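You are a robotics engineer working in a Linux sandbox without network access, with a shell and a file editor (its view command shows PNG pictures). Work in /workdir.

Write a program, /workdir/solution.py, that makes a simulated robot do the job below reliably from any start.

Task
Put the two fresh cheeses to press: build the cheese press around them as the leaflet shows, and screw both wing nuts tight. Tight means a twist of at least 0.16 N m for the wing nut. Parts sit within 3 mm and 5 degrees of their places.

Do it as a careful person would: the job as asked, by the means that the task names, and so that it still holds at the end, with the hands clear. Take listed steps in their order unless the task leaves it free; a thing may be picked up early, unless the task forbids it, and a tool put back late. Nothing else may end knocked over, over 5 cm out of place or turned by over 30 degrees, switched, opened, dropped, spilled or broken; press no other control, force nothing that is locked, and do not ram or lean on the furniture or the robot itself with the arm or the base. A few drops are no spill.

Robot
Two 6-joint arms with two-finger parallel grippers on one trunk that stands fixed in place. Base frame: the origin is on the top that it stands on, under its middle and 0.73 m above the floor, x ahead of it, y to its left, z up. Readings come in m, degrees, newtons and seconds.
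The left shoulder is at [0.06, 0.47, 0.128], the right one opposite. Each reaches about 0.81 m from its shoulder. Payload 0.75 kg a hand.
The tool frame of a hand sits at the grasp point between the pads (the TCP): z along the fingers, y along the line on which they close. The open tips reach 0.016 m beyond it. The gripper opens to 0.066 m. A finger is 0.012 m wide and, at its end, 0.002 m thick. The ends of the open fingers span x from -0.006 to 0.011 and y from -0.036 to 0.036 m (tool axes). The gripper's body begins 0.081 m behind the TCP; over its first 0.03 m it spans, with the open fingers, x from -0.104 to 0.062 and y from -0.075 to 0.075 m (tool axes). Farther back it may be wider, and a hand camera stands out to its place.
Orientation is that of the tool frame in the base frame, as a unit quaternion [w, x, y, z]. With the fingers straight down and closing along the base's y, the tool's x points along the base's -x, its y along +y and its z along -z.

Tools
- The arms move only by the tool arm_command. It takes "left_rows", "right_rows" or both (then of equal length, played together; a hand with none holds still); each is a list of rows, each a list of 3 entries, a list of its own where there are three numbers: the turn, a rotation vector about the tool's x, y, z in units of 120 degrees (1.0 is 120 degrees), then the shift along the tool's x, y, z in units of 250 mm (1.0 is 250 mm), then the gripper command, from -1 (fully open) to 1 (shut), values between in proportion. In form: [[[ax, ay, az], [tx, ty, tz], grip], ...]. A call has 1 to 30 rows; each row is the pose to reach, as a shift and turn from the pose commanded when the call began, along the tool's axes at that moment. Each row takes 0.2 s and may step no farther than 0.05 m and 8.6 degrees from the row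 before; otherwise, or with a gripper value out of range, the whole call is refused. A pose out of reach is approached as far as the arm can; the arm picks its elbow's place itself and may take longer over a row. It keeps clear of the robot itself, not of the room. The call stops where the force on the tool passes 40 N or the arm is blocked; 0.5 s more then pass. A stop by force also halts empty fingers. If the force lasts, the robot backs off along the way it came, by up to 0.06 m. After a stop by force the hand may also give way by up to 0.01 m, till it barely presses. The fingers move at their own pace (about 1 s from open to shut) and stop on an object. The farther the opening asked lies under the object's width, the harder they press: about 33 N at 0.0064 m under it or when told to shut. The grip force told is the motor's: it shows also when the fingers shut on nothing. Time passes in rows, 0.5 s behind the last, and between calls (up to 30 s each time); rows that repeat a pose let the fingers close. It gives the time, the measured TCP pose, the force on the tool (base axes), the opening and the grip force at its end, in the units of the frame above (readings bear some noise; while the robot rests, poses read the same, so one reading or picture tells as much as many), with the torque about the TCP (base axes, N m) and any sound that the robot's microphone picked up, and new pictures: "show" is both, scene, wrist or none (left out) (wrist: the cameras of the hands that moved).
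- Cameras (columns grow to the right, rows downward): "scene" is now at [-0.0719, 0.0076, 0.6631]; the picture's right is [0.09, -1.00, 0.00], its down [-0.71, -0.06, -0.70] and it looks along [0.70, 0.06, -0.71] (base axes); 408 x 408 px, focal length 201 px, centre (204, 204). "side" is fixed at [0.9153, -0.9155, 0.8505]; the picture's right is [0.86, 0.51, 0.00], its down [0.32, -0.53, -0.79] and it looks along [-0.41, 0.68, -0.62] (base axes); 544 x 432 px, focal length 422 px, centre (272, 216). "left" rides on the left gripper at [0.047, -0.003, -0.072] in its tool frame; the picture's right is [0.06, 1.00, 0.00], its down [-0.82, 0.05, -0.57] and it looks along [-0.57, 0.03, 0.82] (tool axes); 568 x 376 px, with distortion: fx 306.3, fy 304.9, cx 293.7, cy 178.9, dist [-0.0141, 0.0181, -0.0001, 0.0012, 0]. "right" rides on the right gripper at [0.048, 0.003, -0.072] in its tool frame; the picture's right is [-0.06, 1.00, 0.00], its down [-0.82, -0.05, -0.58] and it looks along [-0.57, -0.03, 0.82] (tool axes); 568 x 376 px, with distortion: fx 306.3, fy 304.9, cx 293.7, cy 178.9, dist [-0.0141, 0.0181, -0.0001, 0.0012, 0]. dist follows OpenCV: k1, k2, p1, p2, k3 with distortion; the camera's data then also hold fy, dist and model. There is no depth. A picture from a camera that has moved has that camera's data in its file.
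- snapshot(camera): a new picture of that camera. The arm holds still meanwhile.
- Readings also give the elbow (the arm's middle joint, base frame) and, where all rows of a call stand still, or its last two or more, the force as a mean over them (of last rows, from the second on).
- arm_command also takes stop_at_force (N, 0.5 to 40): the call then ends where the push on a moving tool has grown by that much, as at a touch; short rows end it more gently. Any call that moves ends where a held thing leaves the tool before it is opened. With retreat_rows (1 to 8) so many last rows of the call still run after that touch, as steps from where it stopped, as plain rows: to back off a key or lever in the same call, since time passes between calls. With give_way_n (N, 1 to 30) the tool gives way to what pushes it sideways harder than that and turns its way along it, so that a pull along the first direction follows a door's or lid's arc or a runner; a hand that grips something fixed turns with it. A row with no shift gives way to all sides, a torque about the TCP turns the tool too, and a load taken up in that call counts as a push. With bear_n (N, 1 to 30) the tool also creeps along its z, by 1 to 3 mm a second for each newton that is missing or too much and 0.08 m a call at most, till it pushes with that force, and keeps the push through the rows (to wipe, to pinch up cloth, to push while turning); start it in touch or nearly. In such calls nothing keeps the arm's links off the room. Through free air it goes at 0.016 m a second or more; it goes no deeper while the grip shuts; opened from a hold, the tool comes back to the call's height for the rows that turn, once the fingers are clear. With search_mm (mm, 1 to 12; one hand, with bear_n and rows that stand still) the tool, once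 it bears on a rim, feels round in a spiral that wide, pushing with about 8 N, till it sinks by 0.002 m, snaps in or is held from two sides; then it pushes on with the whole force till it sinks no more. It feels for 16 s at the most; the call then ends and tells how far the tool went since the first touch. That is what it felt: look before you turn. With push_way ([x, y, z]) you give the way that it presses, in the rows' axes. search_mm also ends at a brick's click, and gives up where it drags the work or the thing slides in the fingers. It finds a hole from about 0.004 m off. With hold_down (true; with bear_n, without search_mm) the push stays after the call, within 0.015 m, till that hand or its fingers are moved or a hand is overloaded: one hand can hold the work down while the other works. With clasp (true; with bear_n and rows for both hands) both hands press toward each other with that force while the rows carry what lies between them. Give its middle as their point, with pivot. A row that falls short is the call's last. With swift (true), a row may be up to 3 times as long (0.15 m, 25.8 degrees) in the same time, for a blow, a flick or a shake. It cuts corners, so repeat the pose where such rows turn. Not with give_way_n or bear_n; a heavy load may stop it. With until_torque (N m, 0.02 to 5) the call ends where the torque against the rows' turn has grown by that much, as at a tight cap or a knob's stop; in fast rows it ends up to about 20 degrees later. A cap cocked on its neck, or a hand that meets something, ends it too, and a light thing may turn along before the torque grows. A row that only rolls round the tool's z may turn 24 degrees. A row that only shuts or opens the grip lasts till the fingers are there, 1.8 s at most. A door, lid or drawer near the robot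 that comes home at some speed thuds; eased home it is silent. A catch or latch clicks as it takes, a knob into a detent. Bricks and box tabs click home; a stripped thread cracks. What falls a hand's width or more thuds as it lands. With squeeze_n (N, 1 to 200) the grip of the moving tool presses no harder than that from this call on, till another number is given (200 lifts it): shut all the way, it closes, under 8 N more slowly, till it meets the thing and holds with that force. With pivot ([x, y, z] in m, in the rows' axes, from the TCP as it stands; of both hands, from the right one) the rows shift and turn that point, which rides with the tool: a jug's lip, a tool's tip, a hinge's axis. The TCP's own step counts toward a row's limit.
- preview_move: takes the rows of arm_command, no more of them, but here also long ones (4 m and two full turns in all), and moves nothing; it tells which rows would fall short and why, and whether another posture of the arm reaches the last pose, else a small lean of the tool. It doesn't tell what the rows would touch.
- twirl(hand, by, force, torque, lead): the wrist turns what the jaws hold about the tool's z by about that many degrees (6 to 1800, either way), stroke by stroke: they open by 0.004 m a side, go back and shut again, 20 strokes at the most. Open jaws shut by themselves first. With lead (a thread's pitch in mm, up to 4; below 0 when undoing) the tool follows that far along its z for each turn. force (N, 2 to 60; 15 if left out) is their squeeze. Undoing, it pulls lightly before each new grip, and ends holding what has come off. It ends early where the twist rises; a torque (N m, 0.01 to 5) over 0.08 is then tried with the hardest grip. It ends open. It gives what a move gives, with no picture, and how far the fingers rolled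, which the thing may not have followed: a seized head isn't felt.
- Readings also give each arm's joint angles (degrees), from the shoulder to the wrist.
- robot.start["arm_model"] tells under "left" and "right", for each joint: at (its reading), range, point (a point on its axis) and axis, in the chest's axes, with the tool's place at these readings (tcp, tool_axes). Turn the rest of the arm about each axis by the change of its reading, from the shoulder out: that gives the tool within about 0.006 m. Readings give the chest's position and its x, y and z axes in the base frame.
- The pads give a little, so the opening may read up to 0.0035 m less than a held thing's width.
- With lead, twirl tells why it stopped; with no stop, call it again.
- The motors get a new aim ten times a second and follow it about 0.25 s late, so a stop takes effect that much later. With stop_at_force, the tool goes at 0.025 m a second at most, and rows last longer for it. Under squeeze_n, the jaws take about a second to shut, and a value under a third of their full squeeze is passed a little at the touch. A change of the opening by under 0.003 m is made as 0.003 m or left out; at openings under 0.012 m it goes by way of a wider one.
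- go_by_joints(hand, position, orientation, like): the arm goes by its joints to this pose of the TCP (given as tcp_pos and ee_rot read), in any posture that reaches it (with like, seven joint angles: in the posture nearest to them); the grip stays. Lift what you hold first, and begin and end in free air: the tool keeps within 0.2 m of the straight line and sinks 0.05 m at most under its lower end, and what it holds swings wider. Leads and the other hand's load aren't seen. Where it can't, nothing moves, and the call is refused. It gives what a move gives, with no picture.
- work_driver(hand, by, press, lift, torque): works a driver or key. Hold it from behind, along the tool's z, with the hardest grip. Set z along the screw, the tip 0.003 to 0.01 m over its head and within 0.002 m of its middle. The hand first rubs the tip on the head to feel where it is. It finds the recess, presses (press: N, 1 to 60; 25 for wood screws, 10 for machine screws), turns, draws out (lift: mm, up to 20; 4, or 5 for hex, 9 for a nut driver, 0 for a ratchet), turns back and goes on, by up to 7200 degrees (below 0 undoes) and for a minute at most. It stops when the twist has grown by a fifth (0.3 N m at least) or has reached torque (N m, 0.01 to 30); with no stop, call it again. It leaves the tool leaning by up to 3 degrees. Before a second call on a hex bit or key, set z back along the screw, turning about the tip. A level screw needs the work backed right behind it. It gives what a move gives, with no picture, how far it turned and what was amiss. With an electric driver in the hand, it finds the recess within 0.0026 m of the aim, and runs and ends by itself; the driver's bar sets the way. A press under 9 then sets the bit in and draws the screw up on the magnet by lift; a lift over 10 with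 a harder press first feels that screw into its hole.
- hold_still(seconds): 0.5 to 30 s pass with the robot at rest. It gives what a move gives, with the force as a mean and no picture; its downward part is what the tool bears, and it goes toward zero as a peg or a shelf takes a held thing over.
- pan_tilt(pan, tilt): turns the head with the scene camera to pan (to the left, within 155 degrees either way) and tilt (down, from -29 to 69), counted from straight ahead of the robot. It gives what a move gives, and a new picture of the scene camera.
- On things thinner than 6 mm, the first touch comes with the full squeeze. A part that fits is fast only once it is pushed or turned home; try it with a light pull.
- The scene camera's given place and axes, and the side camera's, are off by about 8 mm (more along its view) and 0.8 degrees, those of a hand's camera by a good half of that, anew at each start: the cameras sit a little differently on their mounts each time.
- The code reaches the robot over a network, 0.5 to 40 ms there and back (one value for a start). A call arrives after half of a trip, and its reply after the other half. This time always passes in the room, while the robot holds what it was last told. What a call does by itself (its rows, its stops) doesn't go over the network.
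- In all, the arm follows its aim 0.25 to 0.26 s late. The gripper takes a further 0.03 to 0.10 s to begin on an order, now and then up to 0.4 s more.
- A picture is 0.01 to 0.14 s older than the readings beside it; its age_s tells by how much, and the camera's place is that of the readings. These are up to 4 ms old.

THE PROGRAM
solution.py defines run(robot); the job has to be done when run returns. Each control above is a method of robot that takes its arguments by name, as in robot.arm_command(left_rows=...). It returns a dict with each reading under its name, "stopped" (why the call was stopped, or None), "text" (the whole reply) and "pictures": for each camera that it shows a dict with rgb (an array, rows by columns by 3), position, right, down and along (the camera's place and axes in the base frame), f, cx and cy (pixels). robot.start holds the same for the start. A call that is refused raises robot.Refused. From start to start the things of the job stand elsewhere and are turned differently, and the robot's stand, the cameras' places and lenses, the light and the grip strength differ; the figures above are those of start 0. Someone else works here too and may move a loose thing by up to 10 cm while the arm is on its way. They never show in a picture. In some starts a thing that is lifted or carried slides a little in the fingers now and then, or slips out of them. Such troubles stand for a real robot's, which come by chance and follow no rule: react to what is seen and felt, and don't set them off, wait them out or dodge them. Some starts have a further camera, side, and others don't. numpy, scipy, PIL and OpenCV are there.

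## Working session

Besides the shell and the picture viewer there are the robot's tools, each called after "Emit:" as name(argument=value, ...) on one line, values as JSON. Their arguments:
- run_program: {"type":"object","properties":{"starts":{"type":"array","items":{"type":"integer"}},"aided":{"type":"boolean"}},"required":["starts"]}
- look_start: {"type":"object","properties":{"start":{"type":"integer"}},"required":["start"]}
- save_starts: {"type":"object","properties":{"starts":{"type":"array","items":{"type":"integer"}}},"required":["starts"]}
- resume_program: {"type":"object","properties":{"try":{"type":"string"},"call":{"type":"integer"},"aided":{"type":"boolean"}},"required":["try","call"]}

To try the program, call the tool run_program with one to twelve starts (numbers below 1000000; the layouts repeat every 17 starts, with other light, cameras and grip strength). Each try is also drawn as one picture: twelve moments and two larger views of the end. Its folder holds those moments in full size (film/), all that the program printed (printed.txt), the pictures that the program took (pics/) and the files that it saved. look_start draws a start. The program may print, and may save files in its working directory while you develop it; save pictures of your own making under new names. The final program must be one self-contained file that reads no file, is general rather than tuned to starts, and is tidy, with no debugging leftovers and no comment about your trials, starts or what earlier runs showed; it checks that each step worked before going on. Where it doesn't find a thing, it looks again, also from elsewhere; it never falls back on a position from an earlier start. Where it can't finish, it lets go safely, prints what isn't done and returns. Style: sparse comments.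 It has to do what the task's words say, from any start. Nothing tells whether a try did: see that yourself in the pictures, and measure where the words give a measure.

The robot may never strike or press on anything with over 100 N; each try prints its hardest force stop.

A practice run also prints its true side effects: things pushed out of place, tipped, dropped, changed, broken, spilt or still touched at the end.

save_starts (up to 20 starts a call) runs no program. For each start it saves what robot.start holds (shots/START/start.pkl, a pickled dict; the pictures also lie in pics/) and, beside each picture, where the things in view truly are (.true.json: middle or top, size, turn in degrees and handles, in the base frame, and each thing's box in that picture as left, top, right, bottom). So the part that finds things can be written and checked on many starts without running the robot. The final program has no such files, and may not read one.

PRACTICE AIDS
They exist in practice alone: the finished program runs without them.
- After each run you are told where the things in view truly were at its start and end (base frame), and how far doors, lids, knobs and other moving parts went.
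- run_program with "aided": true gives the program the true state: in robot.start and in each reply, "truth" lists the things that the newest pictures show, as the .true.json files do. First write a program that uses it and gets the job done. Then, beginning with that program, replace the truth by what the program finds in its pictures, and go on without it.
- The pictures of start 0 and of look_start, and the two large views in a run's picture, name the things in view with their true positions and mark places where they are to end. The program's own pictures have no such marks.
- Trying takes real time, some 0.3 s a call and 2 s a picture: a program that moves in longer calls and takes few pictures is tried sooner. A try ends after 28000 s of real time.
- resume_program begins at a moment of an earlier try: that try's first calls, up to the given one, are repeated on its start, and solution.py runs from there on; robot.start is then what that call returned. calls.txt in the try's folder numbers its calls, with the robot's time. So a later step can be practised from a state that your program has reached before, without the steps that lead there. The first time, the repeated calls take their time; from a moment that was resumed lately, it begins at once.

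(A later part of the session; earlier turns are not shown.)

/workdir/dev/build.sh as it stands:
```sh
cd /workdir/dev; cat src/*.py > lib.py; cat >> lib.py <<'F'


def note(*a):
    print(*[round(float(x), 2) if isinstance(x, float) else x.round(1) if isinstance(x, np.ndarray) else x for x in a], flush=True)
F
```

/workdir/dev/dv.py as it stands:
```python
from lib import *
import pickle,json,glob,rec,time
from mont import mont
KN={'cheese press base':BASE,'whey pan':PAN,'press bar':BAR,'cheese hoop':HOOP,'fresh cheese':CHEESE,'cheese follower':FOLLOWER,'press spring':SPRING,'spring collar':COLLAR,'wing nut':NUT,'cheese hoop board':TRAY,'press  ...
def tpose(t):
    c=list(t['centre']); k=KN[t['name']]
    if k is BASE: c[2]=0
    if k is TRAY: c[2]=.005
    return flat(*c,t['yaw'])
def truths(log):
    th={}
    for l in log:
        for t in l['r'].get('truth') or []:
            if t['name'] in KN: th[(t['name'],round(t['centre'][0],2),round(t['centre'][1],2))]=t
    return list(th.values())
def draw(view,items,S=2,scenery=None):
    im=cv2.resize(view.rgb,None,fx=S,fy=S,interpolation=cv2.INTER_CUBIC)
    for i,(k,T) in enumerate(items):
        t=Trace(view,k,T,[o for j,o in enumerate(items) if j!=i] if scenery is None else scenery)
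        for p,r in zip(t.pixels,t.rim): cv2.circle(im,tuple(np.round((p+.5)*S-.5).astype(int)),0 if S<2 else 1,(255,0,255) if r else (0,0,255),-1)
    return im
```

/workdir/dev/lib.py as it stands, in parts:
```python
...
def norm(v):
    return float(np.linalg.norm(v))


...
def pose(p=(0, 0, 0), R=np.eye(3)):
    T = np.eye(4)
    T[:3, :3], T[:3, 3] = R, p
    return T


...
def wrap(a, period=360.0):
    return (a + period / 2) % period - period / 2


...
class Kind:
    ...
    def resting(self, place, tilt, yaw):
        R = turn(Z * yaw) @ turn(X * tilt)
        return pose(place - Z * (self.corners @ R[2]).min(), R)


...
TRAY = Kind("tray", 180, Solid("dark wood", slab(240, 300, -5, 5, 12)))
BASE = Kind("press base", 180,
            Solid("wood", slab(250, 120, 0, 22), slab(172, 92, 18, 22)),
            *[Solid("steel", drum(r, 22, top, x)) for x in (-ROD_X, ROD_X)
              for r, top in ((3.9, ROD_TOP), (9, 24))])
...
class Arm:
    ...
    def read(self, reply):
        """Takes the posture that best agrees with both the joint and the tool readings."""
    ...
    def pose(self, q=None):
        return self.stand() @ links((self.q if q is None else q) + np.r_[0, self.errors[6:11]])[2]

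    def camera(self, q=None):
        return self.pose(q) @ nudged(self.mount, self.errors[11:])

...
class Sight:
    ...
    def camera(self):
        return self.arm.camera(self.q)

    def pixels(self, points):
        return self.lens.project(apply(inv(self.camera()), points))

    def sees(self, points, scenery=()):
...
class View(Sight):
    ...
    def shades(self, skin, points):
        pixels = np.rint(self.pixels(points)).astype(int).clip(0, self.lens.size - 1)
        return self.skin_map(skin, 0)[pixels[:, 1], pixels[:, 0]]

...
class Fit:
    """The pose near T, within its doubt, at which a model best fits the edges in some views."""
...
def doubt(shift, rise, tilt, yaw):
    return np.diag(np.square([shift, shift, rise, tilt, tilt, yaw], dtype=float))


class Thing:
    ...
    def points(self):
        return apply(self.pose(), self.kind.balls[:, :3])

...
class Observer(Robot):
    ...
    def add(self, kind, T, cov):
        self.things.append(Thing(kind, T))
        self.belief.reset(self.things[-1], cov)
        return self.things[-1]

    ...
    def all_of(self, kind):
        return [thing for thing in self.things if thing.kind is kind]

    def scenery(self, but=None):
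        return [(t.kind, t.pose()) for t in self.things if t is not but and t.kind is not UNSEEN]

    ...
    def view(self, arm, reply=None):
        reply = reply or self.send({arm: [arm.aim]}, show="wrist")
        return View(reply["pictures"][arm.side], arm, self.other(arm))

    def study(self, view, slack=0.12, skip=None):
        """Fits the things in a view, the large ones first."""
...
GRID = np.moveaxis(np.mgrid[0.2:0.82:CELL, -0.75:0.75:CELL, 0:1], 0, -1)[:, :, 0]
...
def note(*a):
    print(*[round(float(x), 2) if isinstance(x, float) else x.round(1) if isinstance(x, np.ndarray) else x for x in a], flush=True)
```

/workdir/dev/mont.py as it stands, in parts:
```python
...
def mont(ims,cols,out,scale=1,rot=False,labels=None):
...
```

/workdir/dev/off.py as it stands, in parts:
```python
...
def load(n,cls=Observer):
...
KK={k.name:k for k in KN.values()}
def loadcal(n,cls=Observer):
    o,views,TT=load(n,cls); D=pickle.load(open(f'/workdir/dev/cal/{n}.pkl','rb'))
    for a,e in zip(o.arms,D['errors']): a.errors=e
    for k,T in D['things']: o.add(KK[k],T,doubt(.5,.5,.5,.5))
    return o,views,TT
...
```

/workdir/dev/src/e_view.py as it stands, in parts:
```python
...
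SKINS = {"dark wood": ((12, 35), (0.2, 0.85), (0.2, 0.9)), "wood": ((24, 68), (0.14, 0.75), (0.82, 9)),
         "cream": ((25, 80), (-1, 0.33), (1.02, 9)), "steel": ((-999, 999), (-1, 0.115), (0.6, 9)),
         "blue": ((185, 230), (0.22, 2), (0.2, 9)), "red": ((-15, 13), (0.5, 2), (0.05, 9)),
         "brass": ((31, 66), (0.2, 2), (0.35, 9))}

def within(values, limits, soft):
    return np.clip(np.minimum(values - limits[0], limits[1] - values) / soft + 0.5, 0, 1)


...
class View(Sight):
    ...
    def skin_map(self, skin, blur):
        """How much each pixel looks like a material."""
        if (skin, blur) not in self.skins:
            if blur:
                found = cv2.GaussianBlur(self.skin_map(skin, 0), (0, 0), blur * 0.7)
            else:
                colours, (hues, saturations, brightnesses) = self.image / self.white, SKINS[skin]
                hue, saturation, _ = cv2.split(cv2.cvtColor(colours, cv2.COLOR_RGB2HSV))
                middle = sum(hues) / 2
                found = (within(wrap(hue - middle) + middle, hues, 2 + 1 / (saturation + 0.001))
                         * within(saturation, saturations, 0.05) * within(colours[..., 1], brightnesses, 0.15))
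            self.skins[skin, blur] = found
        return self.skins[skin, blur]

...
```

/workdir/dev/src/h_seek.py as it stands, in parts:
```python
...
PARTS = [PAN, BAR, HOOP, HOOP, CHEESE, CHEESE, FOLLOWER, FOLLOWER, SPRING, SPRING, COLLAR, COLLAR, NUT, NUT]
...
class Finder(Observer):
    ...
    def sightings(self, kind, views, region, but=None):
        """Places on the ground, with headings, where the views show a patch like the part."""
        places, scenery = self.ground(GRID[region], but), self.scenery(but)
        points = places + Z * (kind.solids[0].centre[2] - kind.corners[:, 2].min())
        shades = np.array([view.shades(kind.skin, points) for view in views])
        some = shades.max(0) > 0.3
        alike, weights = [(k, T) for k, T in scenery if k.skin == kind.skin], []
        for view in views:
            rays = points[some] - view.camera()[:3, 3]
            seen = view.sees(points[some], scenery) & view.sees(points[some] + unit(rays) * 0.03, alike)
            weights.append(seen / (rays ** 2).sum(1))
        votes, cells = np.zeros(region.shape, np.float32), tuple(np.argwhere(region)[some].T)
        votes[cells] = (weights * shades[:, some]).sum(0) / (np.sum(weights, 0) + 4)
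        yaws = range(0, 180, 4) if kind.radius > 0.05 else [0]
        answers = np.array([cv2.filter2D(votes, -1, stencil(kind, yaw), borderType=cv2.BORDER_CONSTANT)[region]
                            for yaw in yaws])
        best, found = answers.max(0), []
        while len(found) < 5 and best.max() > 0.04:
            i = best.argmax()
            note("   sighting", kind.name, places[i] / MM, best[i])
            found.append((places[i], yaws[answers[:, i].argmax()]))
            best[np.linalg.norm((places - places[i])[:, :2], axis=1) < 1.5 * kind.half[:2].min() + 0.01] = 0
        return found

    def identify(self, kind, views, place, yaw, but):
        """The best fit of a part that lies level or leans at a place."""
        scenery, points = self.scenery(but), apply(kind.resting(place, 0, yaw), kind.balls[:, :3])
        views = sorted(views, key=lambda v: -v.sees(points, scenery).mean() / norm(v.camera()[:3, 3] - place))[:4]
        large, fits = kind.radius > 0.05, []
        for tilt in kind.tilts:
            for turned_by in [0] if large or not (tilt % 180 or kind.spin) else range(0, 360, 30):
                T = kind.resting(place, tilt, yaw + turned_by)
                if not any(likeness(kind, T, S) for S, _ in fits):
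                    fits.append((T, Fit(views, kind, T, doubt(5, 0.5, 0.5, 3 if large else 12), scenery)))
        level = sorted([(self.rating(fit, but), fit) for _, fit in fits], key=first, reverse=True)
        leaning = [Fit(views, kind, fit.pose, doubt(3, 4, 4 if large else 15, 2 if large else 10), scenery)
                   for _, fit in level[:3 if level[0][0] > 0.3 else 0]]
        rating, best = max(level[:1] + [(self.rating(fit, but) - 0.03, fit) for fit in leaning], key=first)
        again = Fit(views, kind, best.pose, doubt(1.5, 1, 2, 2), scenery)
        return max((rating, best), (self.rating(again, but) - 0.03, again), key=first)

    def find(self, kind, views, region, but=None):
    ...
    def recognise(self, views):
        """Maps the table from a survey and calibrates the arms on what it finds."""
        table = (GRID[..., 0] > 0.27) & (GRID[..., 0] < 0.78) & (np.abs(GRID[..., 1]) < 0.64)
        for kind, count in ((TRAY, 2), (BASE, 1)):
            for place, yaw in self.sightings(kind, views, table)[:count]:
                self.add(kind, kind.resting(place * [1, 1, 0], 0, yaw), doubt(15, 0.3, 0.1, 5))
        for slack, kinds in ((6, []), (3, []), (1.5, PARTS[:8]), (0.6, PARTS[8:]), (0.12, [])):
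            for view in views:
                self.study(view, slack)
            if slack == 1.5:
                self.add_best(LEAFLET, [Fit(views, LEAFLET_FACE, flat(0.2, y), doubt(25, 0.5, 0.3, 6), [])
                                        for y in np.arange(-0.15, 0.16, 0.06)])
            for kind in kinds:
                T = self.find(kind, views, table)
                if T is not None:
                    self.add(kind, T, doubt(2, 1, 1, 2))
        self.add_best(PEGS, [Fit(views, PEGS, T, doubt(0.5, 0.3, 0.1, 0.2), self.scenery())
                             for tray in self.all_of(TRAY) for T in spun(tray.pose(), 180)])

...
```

```bash
cd /workdir/dev; export OMP_NUM_THREADS=1 OPENBLAS_NUM_THREADS=1; cat > t43.py <<'E'
from off import *
import lib
ims=[]
for n in (102,103,116):
    o,views,TT=load(n,Builder); D=pickle.load(open(f'cal/{n}.pkl','rb')); print(n,D['errors'][1].round(1))
    print([(t['name'][-9:],np.round(t['centre'],3).tolist(),t['yaw']) for t in TT if 'board' in t['name'] or 'base' in t['name']])
    print(''.join(open(f'rec{n}.txt').readlines()[:9]))
    P=GRID.reshape(-1,3)+Z*.005
    for part in (views[7:],):
        W=np.array([v.sees(P) for v in part]); 
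        im=np.dstack([(W*np.array([v.shades(s,P) for v in part])).sum(0).reshape(GRID.shape[:2])/(W.sum(0).reshape(GRID.shape[:2])+.1) for s in ('dark wood','wood','steel')])
        ims.append((im[::-1,::-1]*255).astype(np.uint8))
    ims.append(cv2.resize(np.hstack([views[8].rgb,views[12].rgb]),(626,207),interpolation=cv2.INTER_AREA))
mont(ims,2,'m.png')
E
python3 t43.py; grep cheese rec114.txt | grep cand
```

```text
102 [-2.3  3.4  0.2 -0.1  0.2  0.4 -0.1 -0.2 -1.5 -0.6 -2.8 -4.  -3.1  5.5  0.4  0.3 -0.1]
[('ress base', [0.473, 0.076, 0.08], 9.0), ('oop board', [0.516, 0.342, 0.005], 88.0), ('bar board', [0.521, -0.242, 0.009], 89.0)]
   sighting tray [515. 351.   0.] 0.6063575
   sighting tray [ 578. -219.    0.] 0.32050097
   sighting tray [ 392. -150.    0.] 0.13954453
   sighting tray [704. 372.   0.] 0.11333284
   sighting tray [326. 375.   0.] 0.10452048
   sighting press base [485.  84.   0.] 0.5487616
   sighting press base [395.  27.   0.] 0.26834893
   sighting press base [584. 102.   0.] 0.25840804
   sighting press base [395. 129.   0.] 0.22690195

103 [ 6.2 -1.6  2.4  0.2 -0.3 -1.2  0.5 -0.1  3.1  2.3  3.3 -4.6 -1.9  1.8 -0.4 -0.3  0.3]
[('ress base', [0.459, 0.063, 0.08], -169.0), ('oop board', [0.529, 0.35, 0.005], 82.0), ('bar board', [0.525, -0.25, 0.009], 90.0)]
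   sighting tray [521. 357.   0.] 0.52820045
   sighting tray [ 578. -243.    0.] 0.44394496
   sighting tray [338. 411.   0.] 0.054582797
   sighting tray [476. 543.   0.] 0.050174933
   sighting tray [458. 177.   0.] 0.049212106
   sighting press base [461.  69.   0.] 0.5461403
   sighting press base [362.  48.   0.] 0.26017103
   sighting press base [560.  90.   0.] 0.24405907
   sighting press base [ 464. -138.   10.] 0.21994133

116 [ 0.7  0.8  3.5 -0.5 -0.1  0.4  0.2 -0.1 -1.7  0.6  4.8  0.5  2.1  2.5  0.8  0.   0.3]
[('ress base', [0.492, 0.06, 0.08], 27.0), ('oop board', [0.526, 0.344, 0.005], 86.0), ('bar board', [0.525, -0.25, 0.009], 90.0)]
   sighting tray [521. 339.   0.] 0.49142894
   sighting tray [ 557. -225.    0.] 0.3088313
   sighting tray [ 371. -174.    0.] 0.09709422
   sighting tray [689. 429.   0.] 0.07621455
   sighting tray [332. 360.   0.] 0.06692029
   sighting press base [494.  51.   0.] 0.338507
   sighting press base [584.  96.   0.] 0.21415049
   sighting press base [419. 345.  10.] 0.1360397
   sighting press base [392.  51.   0.] 0.13217884

   candidate cheese [551.   60.5  35.9] 0.85 0.22 0.22 0.25
   candidate cheese [502.1 117.8  47.7] 90.56 0.25 0.14 0.29
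   candidate cheese [363.5 -60.4  47.6] 89.94 0.25 0.14 0.29
   candidate cheese [385.   -0.5  44.1] 90.05 0.2 0.02 0.21
   candidate cheese [307.2 383.   19.9] 12.67 0.73 0.41 0.82
   candidate cheese [551.   60.5  35.9] 0.85 0.22 0.22 0.25
   candidate cheese [502.1 117.8  47.7] 90.56 0.25 0.14 0.29
   candidate cheese [363.5 -60.4  47.6] 89.94 0.25 0.14 0.29
   candidate cheese [385.   -0.5  44.1] 90.05 0.2 0.02 0.21
   candidate cheese [471.4  52.1  43.5] 89.94 0.18 0.03 0.19
```

View /workdir/dev/m.png

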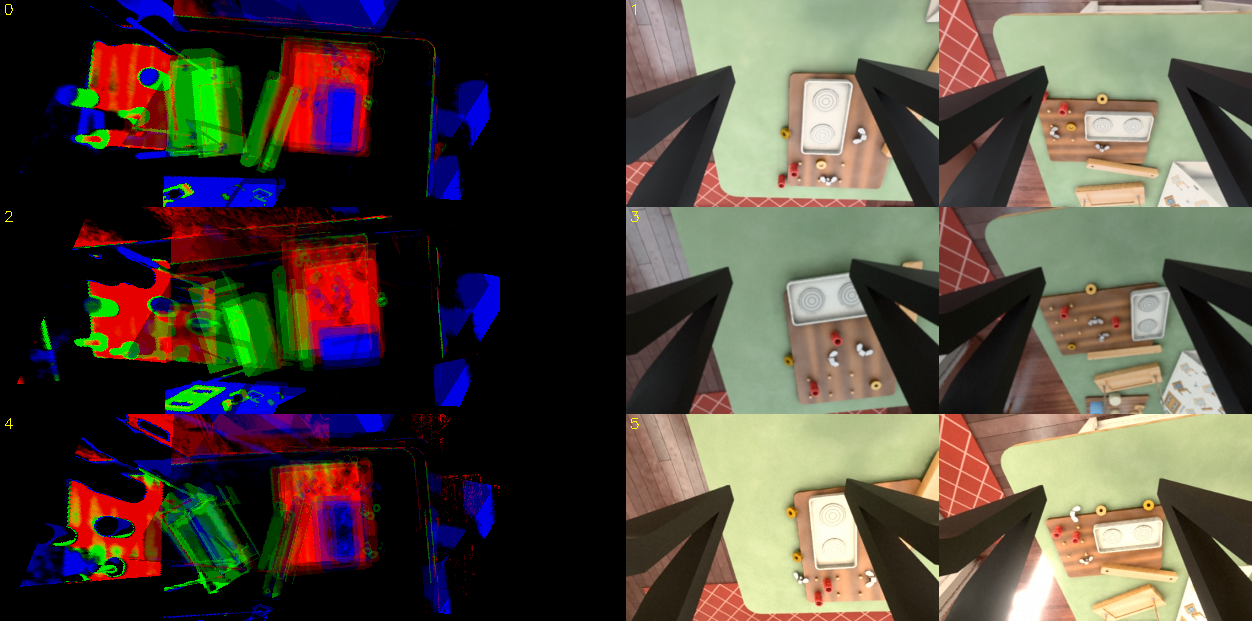

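```bash
cd /workdir/dev; export OMP_NUM_THREADS=1 OPENBLAS_NUM_THREADS=1; grep "sighting cheese" rec114.txt | head -5; cat > t44.py <<'E'
from off import *
from t41 import crop
o,views,TT=loadcal(114); ims=[]
for t in o.all_of(CHEESE):
    sc=o.scenery(t); vs=sorted(views,key=lambda v:-v.sees(t.points(),sc).mean()/norm(v.camera()[:3,3]-t.pose()[:3,3]))[:6]
    for v in vs:
        p=np.rint(v.pixels(t.pose()[:3,3][None]+Z*.01)[0]).astype(int); c=v.image[p[1],p[0]]; print(t.pose()[:3,3],c.round(),v.white.round(),cv2.cvtColor((c/v.white)[None,None],cv2.COLOR_RGB2HSV)[0,0],(c/v.white)[1])
E
python3 t44.py
```

```text
   sighting cheese [545.   57.   22.2] 0.32028183
   sighting cheese [512.  117.   22.2] 0.30882663
   sighting cheese [368.  -51.   22.2] 0.26384386
   sighting cheese [389.   12.   18.2] 0.21930084
   sighting cheese [323. 378.   0.] 0.21860127
[0.47 0.21 0.03] [255. 255. 207.] [178. 162. 141.] [134.25   0.09   1.57] 1.5739814
[0.47 0.21 0.03] [255. 255. 211.] [179. 160. 138.] [157.16   0.1    1.59] 1.5885359
[0.47 0.21 0.03] [254. 254. 215.] [171. 156. 134.] [166.19   0.09   1.63] 1.633515
[0.47 0.21 0.03] [255. 255. 254.] [190. 189. 176.] [237.63   0.07   1.45] 1.3459908
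[0.47 0.21 0.03] [255. 255. 212.] [166. 152. 130.] [159.76   0.09   1.68] 1.6776946
[0.47 0.21 0.03] [52. 37. 28.] [179. 165. 141.] [18.55  0.32  0.29] 0.22394846
[0.3  0.38 0.02] [255. 255. 193.] [182. 166. 143.] [103.69   0.12   1.53] 1.5345365
[0.3  0.38 0.02] [255. 255. 197.] [178. 162. 141.] [106.92   0.11   1.57] 1.5727111
[0.3  0.38 0.02] [255. 255. 241.] [190. 189. 176.] [229.5    0.02   1.37] 1.3462721
[0.3  0.38 0.02] [40. 35. 26.] [166. 152. 130.] [47.01  0.18  0.24] 0.23019402Traceback (most recent call last):
  File "/workdir/dev/t44.py", line 7, in <module>
    p=np.rint(v.pixels(t.pose()[:3,3][None]+Z*.01)[0]).astype(int); c=v.image[p[1],p[0]]; print(t.pose()[:3,3],c.round(),v.white.round(),cv2.cvtColor((c/v.white)[None,None],cv2.COLOR_RGB2HSV)[0,0],(c/v.white)[1])
                                                                      ~~~~~~~^^^^^^^^^^^
IndexError: index 610 is out of bounds for axis 1 with size 568
```

```bash
cd /workdir/dev; export OMP_NUM_THREADS=1 OPENBLAS_NUM_THREADS=1; python3 - <<'E'
def sub(f,a,b):
    s=open('/workdir/dev/src/'+f).read(); assert s.count(a)==1,(f,a,s.count(a)); open('/workdir/dev/src/'+f,'w').write(s.replace(a,b))
s=open('/workdir/dev/src/e_view.py').read()
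a=s.index('                colours, (hues'); b=s.index('            self.skins[skin, blur] = found')
s=s[:a]+'''                hues, saturations, brightnesses = SKINS[skin]
                colours, burnt = self.image / self.white, self.image > 249
                colours = np.where(burnt, colours.max(2, keepdims=True), colours)
                hue, saturation, _ = cv2.split(cv2.cvtColor(colours, cv2.COLOR_RGB2HSV))
                middle = sum(hues) / 2
                found = (within(wrap(hue - middle) + middle, hues, 2 + 1 / (saturation + 0.001))
                         * np.maximum(within(saturation, saturations, 0.05),
                                      within(saturation + 0.06 * burnt[..., 0], saturations, 0.05))
                         * within(colours[..., 1], brightnesses, 0.15))
'''+s[b:]
s=s.replace('''         "brass": ((31, 66), (0.2, 2), (0.35, 9))}''','''         "brass": ((31, 66), (0.2, 2), (0.35, 9)), "table": ((80, 135), (0.1, 0.35), (0.5, 1.3))}
PALE = ("wood", "cream", "steel", "brass")''')
open('/workdir/dev/src/e_view.py','w').write(s)
sub('h_seek.py','''        some = shades.max(0) > 0.3
''','''        if kind in (TRAY, BASE):
            shades -= np.array([view.shades("table", points) for view in views])
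        some = np.abs(shades).max(0) > 0.3
''')
sub('h_seek.py','if k.skin == kind.skin], []','if k.skin in PALE and kind.skin in PALE], []')
s=open('/workdir/dev/src/h_seek.py').read()
a=s.index('        for kind, count in ((TRAY'); b=s.index('            for view in views:\n                self.study(view, slack)')
s=s[:a]+'''        for slacks in ((8, 5), (5, 3)):
            self.things = []
            for kind, count in ((TRAY, 2), (BASE, 1)):
                for place, yaw in self.sightings(kind, views, table)[:count]:
                    self.add(kind, kind.resting(place * [1, 1, 0], 0, yaw), doubt(15, 0.3, 0.1, 5))
            for slack in slacks:
                note("   merits", np.array([np.mean([f.merit for f in self.study(view, slack).values()] or 0) for view in views]) * 100)
        for slack, kinds in ((1.5, PARTS[:8]), (0.6, PARTS[8:]), (0.12, [])):
'''+s[b:]
open('/workdir/dev/src/h_seek.py','w').write(s)
E
bash build.sh; time python3 t42.py 102 103 114 116; grep -h merits rec102.txt rec103.txt rec116.txt
```

```text
102 57s off [ 2.1 -1.5  0.7] rms [0.4 0.2 0.9] wing nut [0.4 0.4 1.7] tilt 99/90 | leaflet [ 1. -1. -0.] pegs ok
103 72s off [3.1 4.3 1.8] rms [0.4 0.5 0.6] collar [-0.2 -1.2 -0.5] tilt 24/32; tray [ 38.  -31.1  -4.8] tilt 0/0 | leaflet [ -2. -38.   1.] pegs WRONG
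114 53s off [3.  1.1 0.6] rms [0.3 0.3 0.9]  | leaflet [3. 3. 0.] pegs ok
116 50s off [-2.4 -1.3  0.6] rms [0.6 0.3 0.9] follower [ 38.6 -94.    1.8] tilt 1/24; wing nut [ 0.1 -0.4  1.7] tilt 90/82 | leaflet [-4. -1.  1.] pegs ok
   merits [74.7 66.  54.2 71.  66.3 61.6 58.8 57.8 82.2 56.9 69.5 76.5 69.8 45.4]
   merits [74.7 66.  65.5 68.3 66.4 62.3 59.3 71.3 81.5 73.2 69.6 76.5 69.4 72.2]
   merits [74.7 66.  66.1 71.1 66.4 62.6 59.  71.4 81.6 69.2 69.6 76.5 69.6 72.1]
   merits [74.7 66.  66.1 71.6 66.5 62.3 59.1 72.  80.7 73.2 69.8 76.6 69.4 72.8]
   merits [77.  58.3 51.8 60.  63.5 68.5 56.2 73.2 78.  55.7 55.8 58.7 62.4 57.3]
   merits [76.8 58.1 40.4 66.2 41.7 67.7 57.1 72.1 47.  54.5 55.2 58.3 60.7 56.7]
   merits [76.8 58.1 40.5 58.9 63.5 68.1 60.6 19.3 46.4 61.  55.2 54.9 60.7 57.7]
   merits [77.  63.6 60.7 65.8 63.5 67.7 57.7 19.4 50.1 63.2 55.4 56.7 61.3 58. ]
   merits [78.3 55.9 55.1 81.9 75.9 72.4 63.7 71.4 73.3 72.8 66.5 77.9 63.  62.2]
   merits [78.4 45.3 73.1 81.8 76.4 72.6 63.2 70.2 77.  64.3 66.2 77.7 62.9 61. ]
   merits [78.4 55.7 73.6 81.8 76.2 74.2 63.8 69.6 69.2 76.4 66.3 77.9 62.7 61. ]
   merits [78.3 45.  74.5 81.8 76.3 74.2 66.2 69.6 70.2 73.1 66.2 77.8 61.2 61.1]
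real	2m2.173s
user	3m48.180s
sys	0m2.163s
```

```bash
cd /workdir/dev; export OMP_NUM_THREADS=1 OPENBLAS_NUM_THREADS=1; grep "sighting tray" rec103.txt; grep -A12 "sighting follower" rec116.txt | grep follower | tail -10; cat > t44.py <<'E'
from off import *
ims=[]
for n,idx,ks in ((103,(7,8,10,12),(TRAY,)),(116,(0,1,3,5),(FOLLOWER,))):
    o,views,TT=load(n); D=pickle.load(open(f'cal/n{n}.pkl','rb'))
    for a,e in zip(o.arms,D['errors']): a.errors=e
    for i in idx: ims.append(cv2.resize(draw(views[i],[(KK[k],T) for k,T in D['things'] if KK[k] in ks],2,[]),None,fx=.4,fy=.4,interpolation=cv2.INTER_AREA))
mont(ims,4,'m.png')
E
python3 t44.py
```

```text
   sighting tray [521. 357.   0.] 1.1423053
   sighting tray [ 548. -246.    0.] 0.73482955
   sighting tray [467.  60.   0.] 0.39949358
   sighting tray [779.  69.   0.] 0.1537162
   sighting tray [ 557. -639.    0.] 0.1463729
   sighting tray [530. 357.   0.] 1.1389614
   sighting tray [ 569. -243.    0.] 0.9967614
   sighting tray [470.  54.   0.] 0.5020482
   sighting tray [ 434. -639.    0.] 0.17110711
   sighting tray [719. 333.   0.] 0.16372998
   sighting follower [377. 426.   0.] 0.5819356
   sighting follower [ 647.  -225.     9.9] 0.2110017
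   sighting follower [ 647.  -279.     9.9] 0.20154138
   sighting follower [ 533. -384.    0.] 0.1259579
   sighting follower [ 548.  -237.     9.9] 0.12501086
   candidate follower [371.9 419.7  16.9] 122.15 0.36 0.5 0.45
   candidate follower [ 642.8 -224.4   26.8] 121.91 0.11 0.07 0.14
   candidate follower [ 643.1 -276.5   27.3] 121.36 0.13 0.15 0.17
   candidate follower [ 530.6 -369.    17.2] 121.88 0.22 0.11 0.2
   candidate follower [ 552.8 -226.    27.3] 121.73 0.14 0.01 0.14
```

View /workdir/dev/m.png

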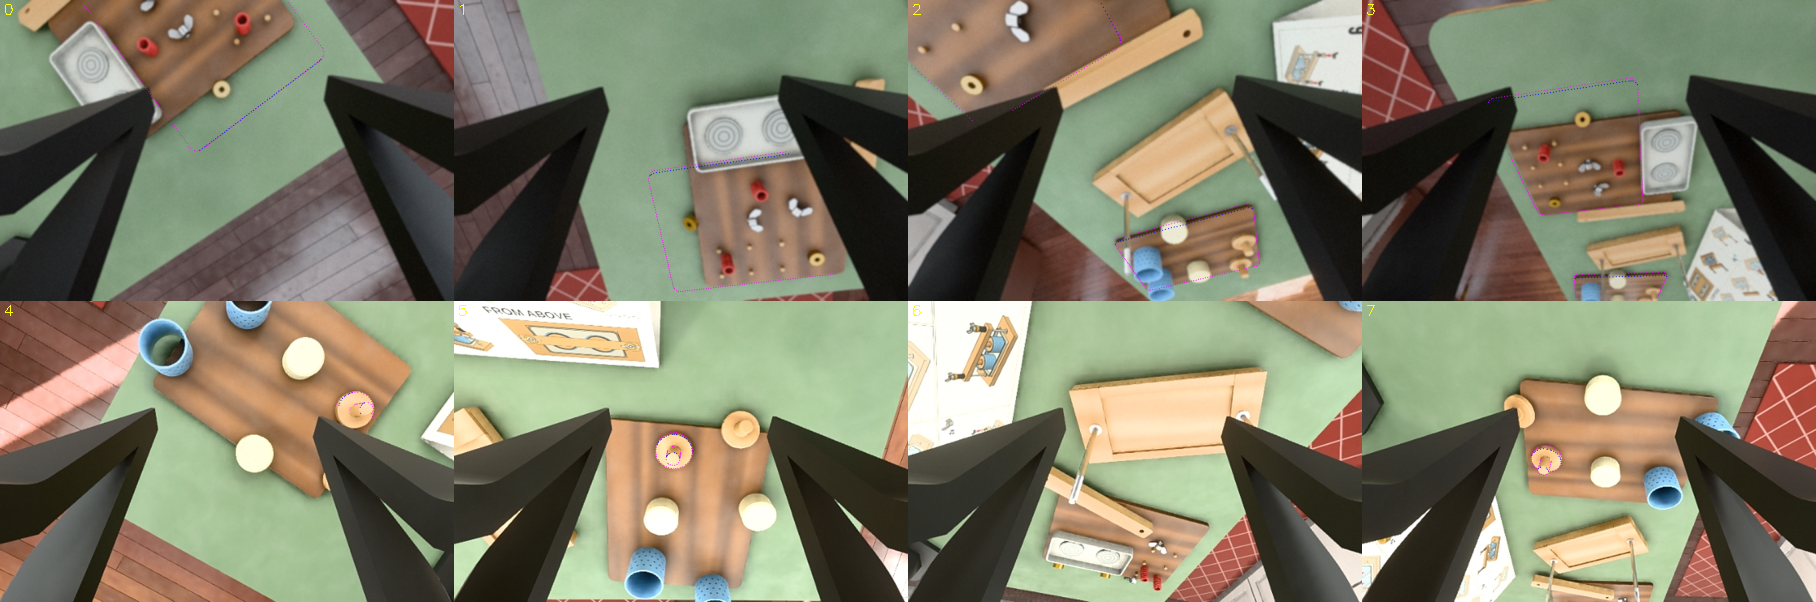

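```bash
cd /workdir/dev; export OMP_NUM_THREADS=1 OPENBLAS_NUM_THREADS=1; python3 - <<'E'
def sub(f,a,b):
    s=open('/workdir/dev/src/'+f).read(); assert s.count(a)==1,(f,a,s.count(a)); open('/workdir/dev/src/'+f,'w').write(s.replace(a,b))
sub('h_seek.py','''            shades -= np.array([view.shades("table", points) for view in views])
        some = np.abs(shades).max(0) > 0.3
''','''            shades = 0.35 * shades + 0.65 * (1 - np.array([view.shades("table", points) for view in views]))
        some = shades.max(0) > 0.3
''')
s=open('/workdir/dev/src/h_seek.py').read()
a=s.index('        level = sorted('); b=s.index('        again = Fit(')
s=s[:a]+'''        level = sorted([(self.rating(fit, but), fit) for _, fit in fits], key=first, reverse=True)
        starts = [fit.pose for rating, fit in level[:3] if rating > max(0.3, level[0][0] - 0.2)]
        if 0.2 < level[0][0] < 0.75 and not large:
            starts += [kind.resting(place * [1, 1, 0.5], 25, way) for way in range(0, 360, 60)]
        leaning = [Fit(views, kind, T, doubt(4, 4, 4 if large else 12, 2 if large else 10), scenery) for T in starts]
        rating, best = max(level[:1] + [(self.rating(fit, but) - 0.03, fit) for fit in leaning], key=first)
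'''+s[b:]
s=s.replace('''        for slacks in ((8, 5), (5, 3)):
            self.things = []
            for kind, count in ((TRAY, 2), (BASE, 1)):
                for place, yaw in self.sightings(kind, views, table)[:count]:
                    self.add(kind, kind.resting(place * [1, 1, 0], 0, yaw), doubt(15, 0.3, 0.1, 5))
''','''        for slacks in ((8, 5), (5, 3)):
            self.things = []
            for kind, count in ((TRAY, 2), (BASE, 1)):
                for place, yaw in self.sightings(kind, views, table)[:count]:
                    poses = [kind.resting(place * [1, 1, 0], 0, yaw + quarter) for quarter in (0, 90)]
                    note("   ", kind.name, yaw, [sum(Fit([view], kind, T, doubt(20, 10, 3, 5), []).merit for view in views) for T in poses])
                    self.add(kind, max(poses, key=lambda T: sum(
                        Fit([view], kind, T, doubt(20, 10, 3, 5), []).merit for view in views)), doubt(15, 0.3, 0.1, 5))
''')
open('/workdir/dev/src/h_seek.py','w').write(s)
E
bash build.sh; time python3 t42.py 2>&1 | cut -c1-250; grep -h "^    tray" rec1*.txt | sed 's/np.float64//g' | awk 'NR%4==2' | cut -c1-70
```

```text
102 72s off [ 2.  -1.4  0.9] rms [0.4 0.2 0.9] wing nut [0.5 0.4 1.7] tilt 99/90 | leaflet [ 1. -1. -0.] pegs ok
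103 64s off [1.2 1.  0.5] rms [0.4 0.3 0.9]  | leaflet [0. 4. 0.] pegs ok
104 65s off [2.4 0.7 0.2] rms [0.4 0.3 0.5]  | leaflet [ 2. -2. -0.] pegs ok
105 53s off [0.3 0.6 0.2] rms [0.3 0.3 0.5]  | leaflet [-1. -1. -0.] pegs ok
106 55s off [0.7 2.5 0.4] rms [0.5 0.4 0.6]  | leaflet [-0. -2.  1.] pegs ok
107 55s off [ 3.3  1.5 -0.2] rms [0.4 0.2 0.6]  | leaflet [2. 2. 1.] pegs ok
108 72s off [ 2.5 -1.9  0. ] rms [0.4 0.3 0.4]  | leaflet [ 2. -2.  0.] pegs ok
109 71s off [3.2 0.  0.3] rms [0.4 0.3 0.5]  | leaflet [ 2. -0. -0.] pegs ok
110 65s off [ 3.9 -1.4  0. ] rms [0.2 0.3 0.6]  | leaflet [ 3. -2. -0.] pegs ok
111 63s off [3.6 0.4 0.8] rms [0.4 0.5 0.8] spring [-0.2  0.   2.5] tilt 3/0; collar [ 0.5  0.3 -0.1] tilt 7/0 | leaflet [ 4. -0.  1.] pegs ok
112 80s off [ 4.8 -0.4  0.3] rms [0.4 0.4 0.4]  | leaflet [4. 2. 0.] pegs ok
113 52s off [ 3.5 -0.6  0.4] rms [0.4 0.2 0.7]  | leaflet [ 2. -3. -0.] pegs ok
114 60s off [2.6 0.7 0.5] rms [0.3 0.4 0.7]  | leaflet [3. 2. 0.] pegs ok
115 57s off [ 6.3 -2.  -0.3] rms [0.4 0.4 0.6]  | leaflet [ 6. -2.  0.] pegs ok
116 56s off [-2.6 -1.6  0.7] rms [0.6 0.4 0.9] wing nut [ 0.2 -0.5  1.9] tilt 90/82 | leaflet [-4. -2.  1.] pegs ok
117 68s off [-1.6  0.6  0.4] rms [0.5 0.3 0.6]  | leaflet [-2.  3. -1.] pegs ok
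118 60s off [ 5.7 -0.6  0.4] rms [0.5 0.3 0.4]  | leaflet [5. 1. 0.] pegs ok
    tray 88 [(7.802452159980719), (5.703285482202787)]
    tray 4 [(6.044154432470701), (6.819364804851068)]
    tray 92 [(8.058370536115243), (6.597958625478955)]
    tray 92 [(6.410403581264854), (5.774221382196165)]
    tray 96 [(7.557410840240755), (6.230293160030398)]
    tray 88 [(8.36350866615457), (6.716390945528428)]
    tray 88 [(5.761125496269612), (4.390696276504135)]
    tray 92 [(5.85162709105636), (4.888855736889438)]
    tray 88 [(7.252957850047681), (6.269236062487224)]
    tray 88 [(6.103874254846368), (4.798752364098975)]
    tray 88 [(6.272734236975798), (5.763089220524526)]
    tray 96 [(7.273093329949889), (6.214690590513656)]
    tray 96 [(7.198196924368625), (6.184781462361942)]
    tray 88 [(6.859817733904048), (5.434712865330483)]
    tray 92 [(7.508764360889788), (5.8309738566624505)]
    tray 88 [(7.219906513941957), (5.854557470852908)]
    tray 88 [(8.494168540337345), (6.622609257255203)]
real	9m7.635s
user	17m39.279s
sys	0m2.564s
```

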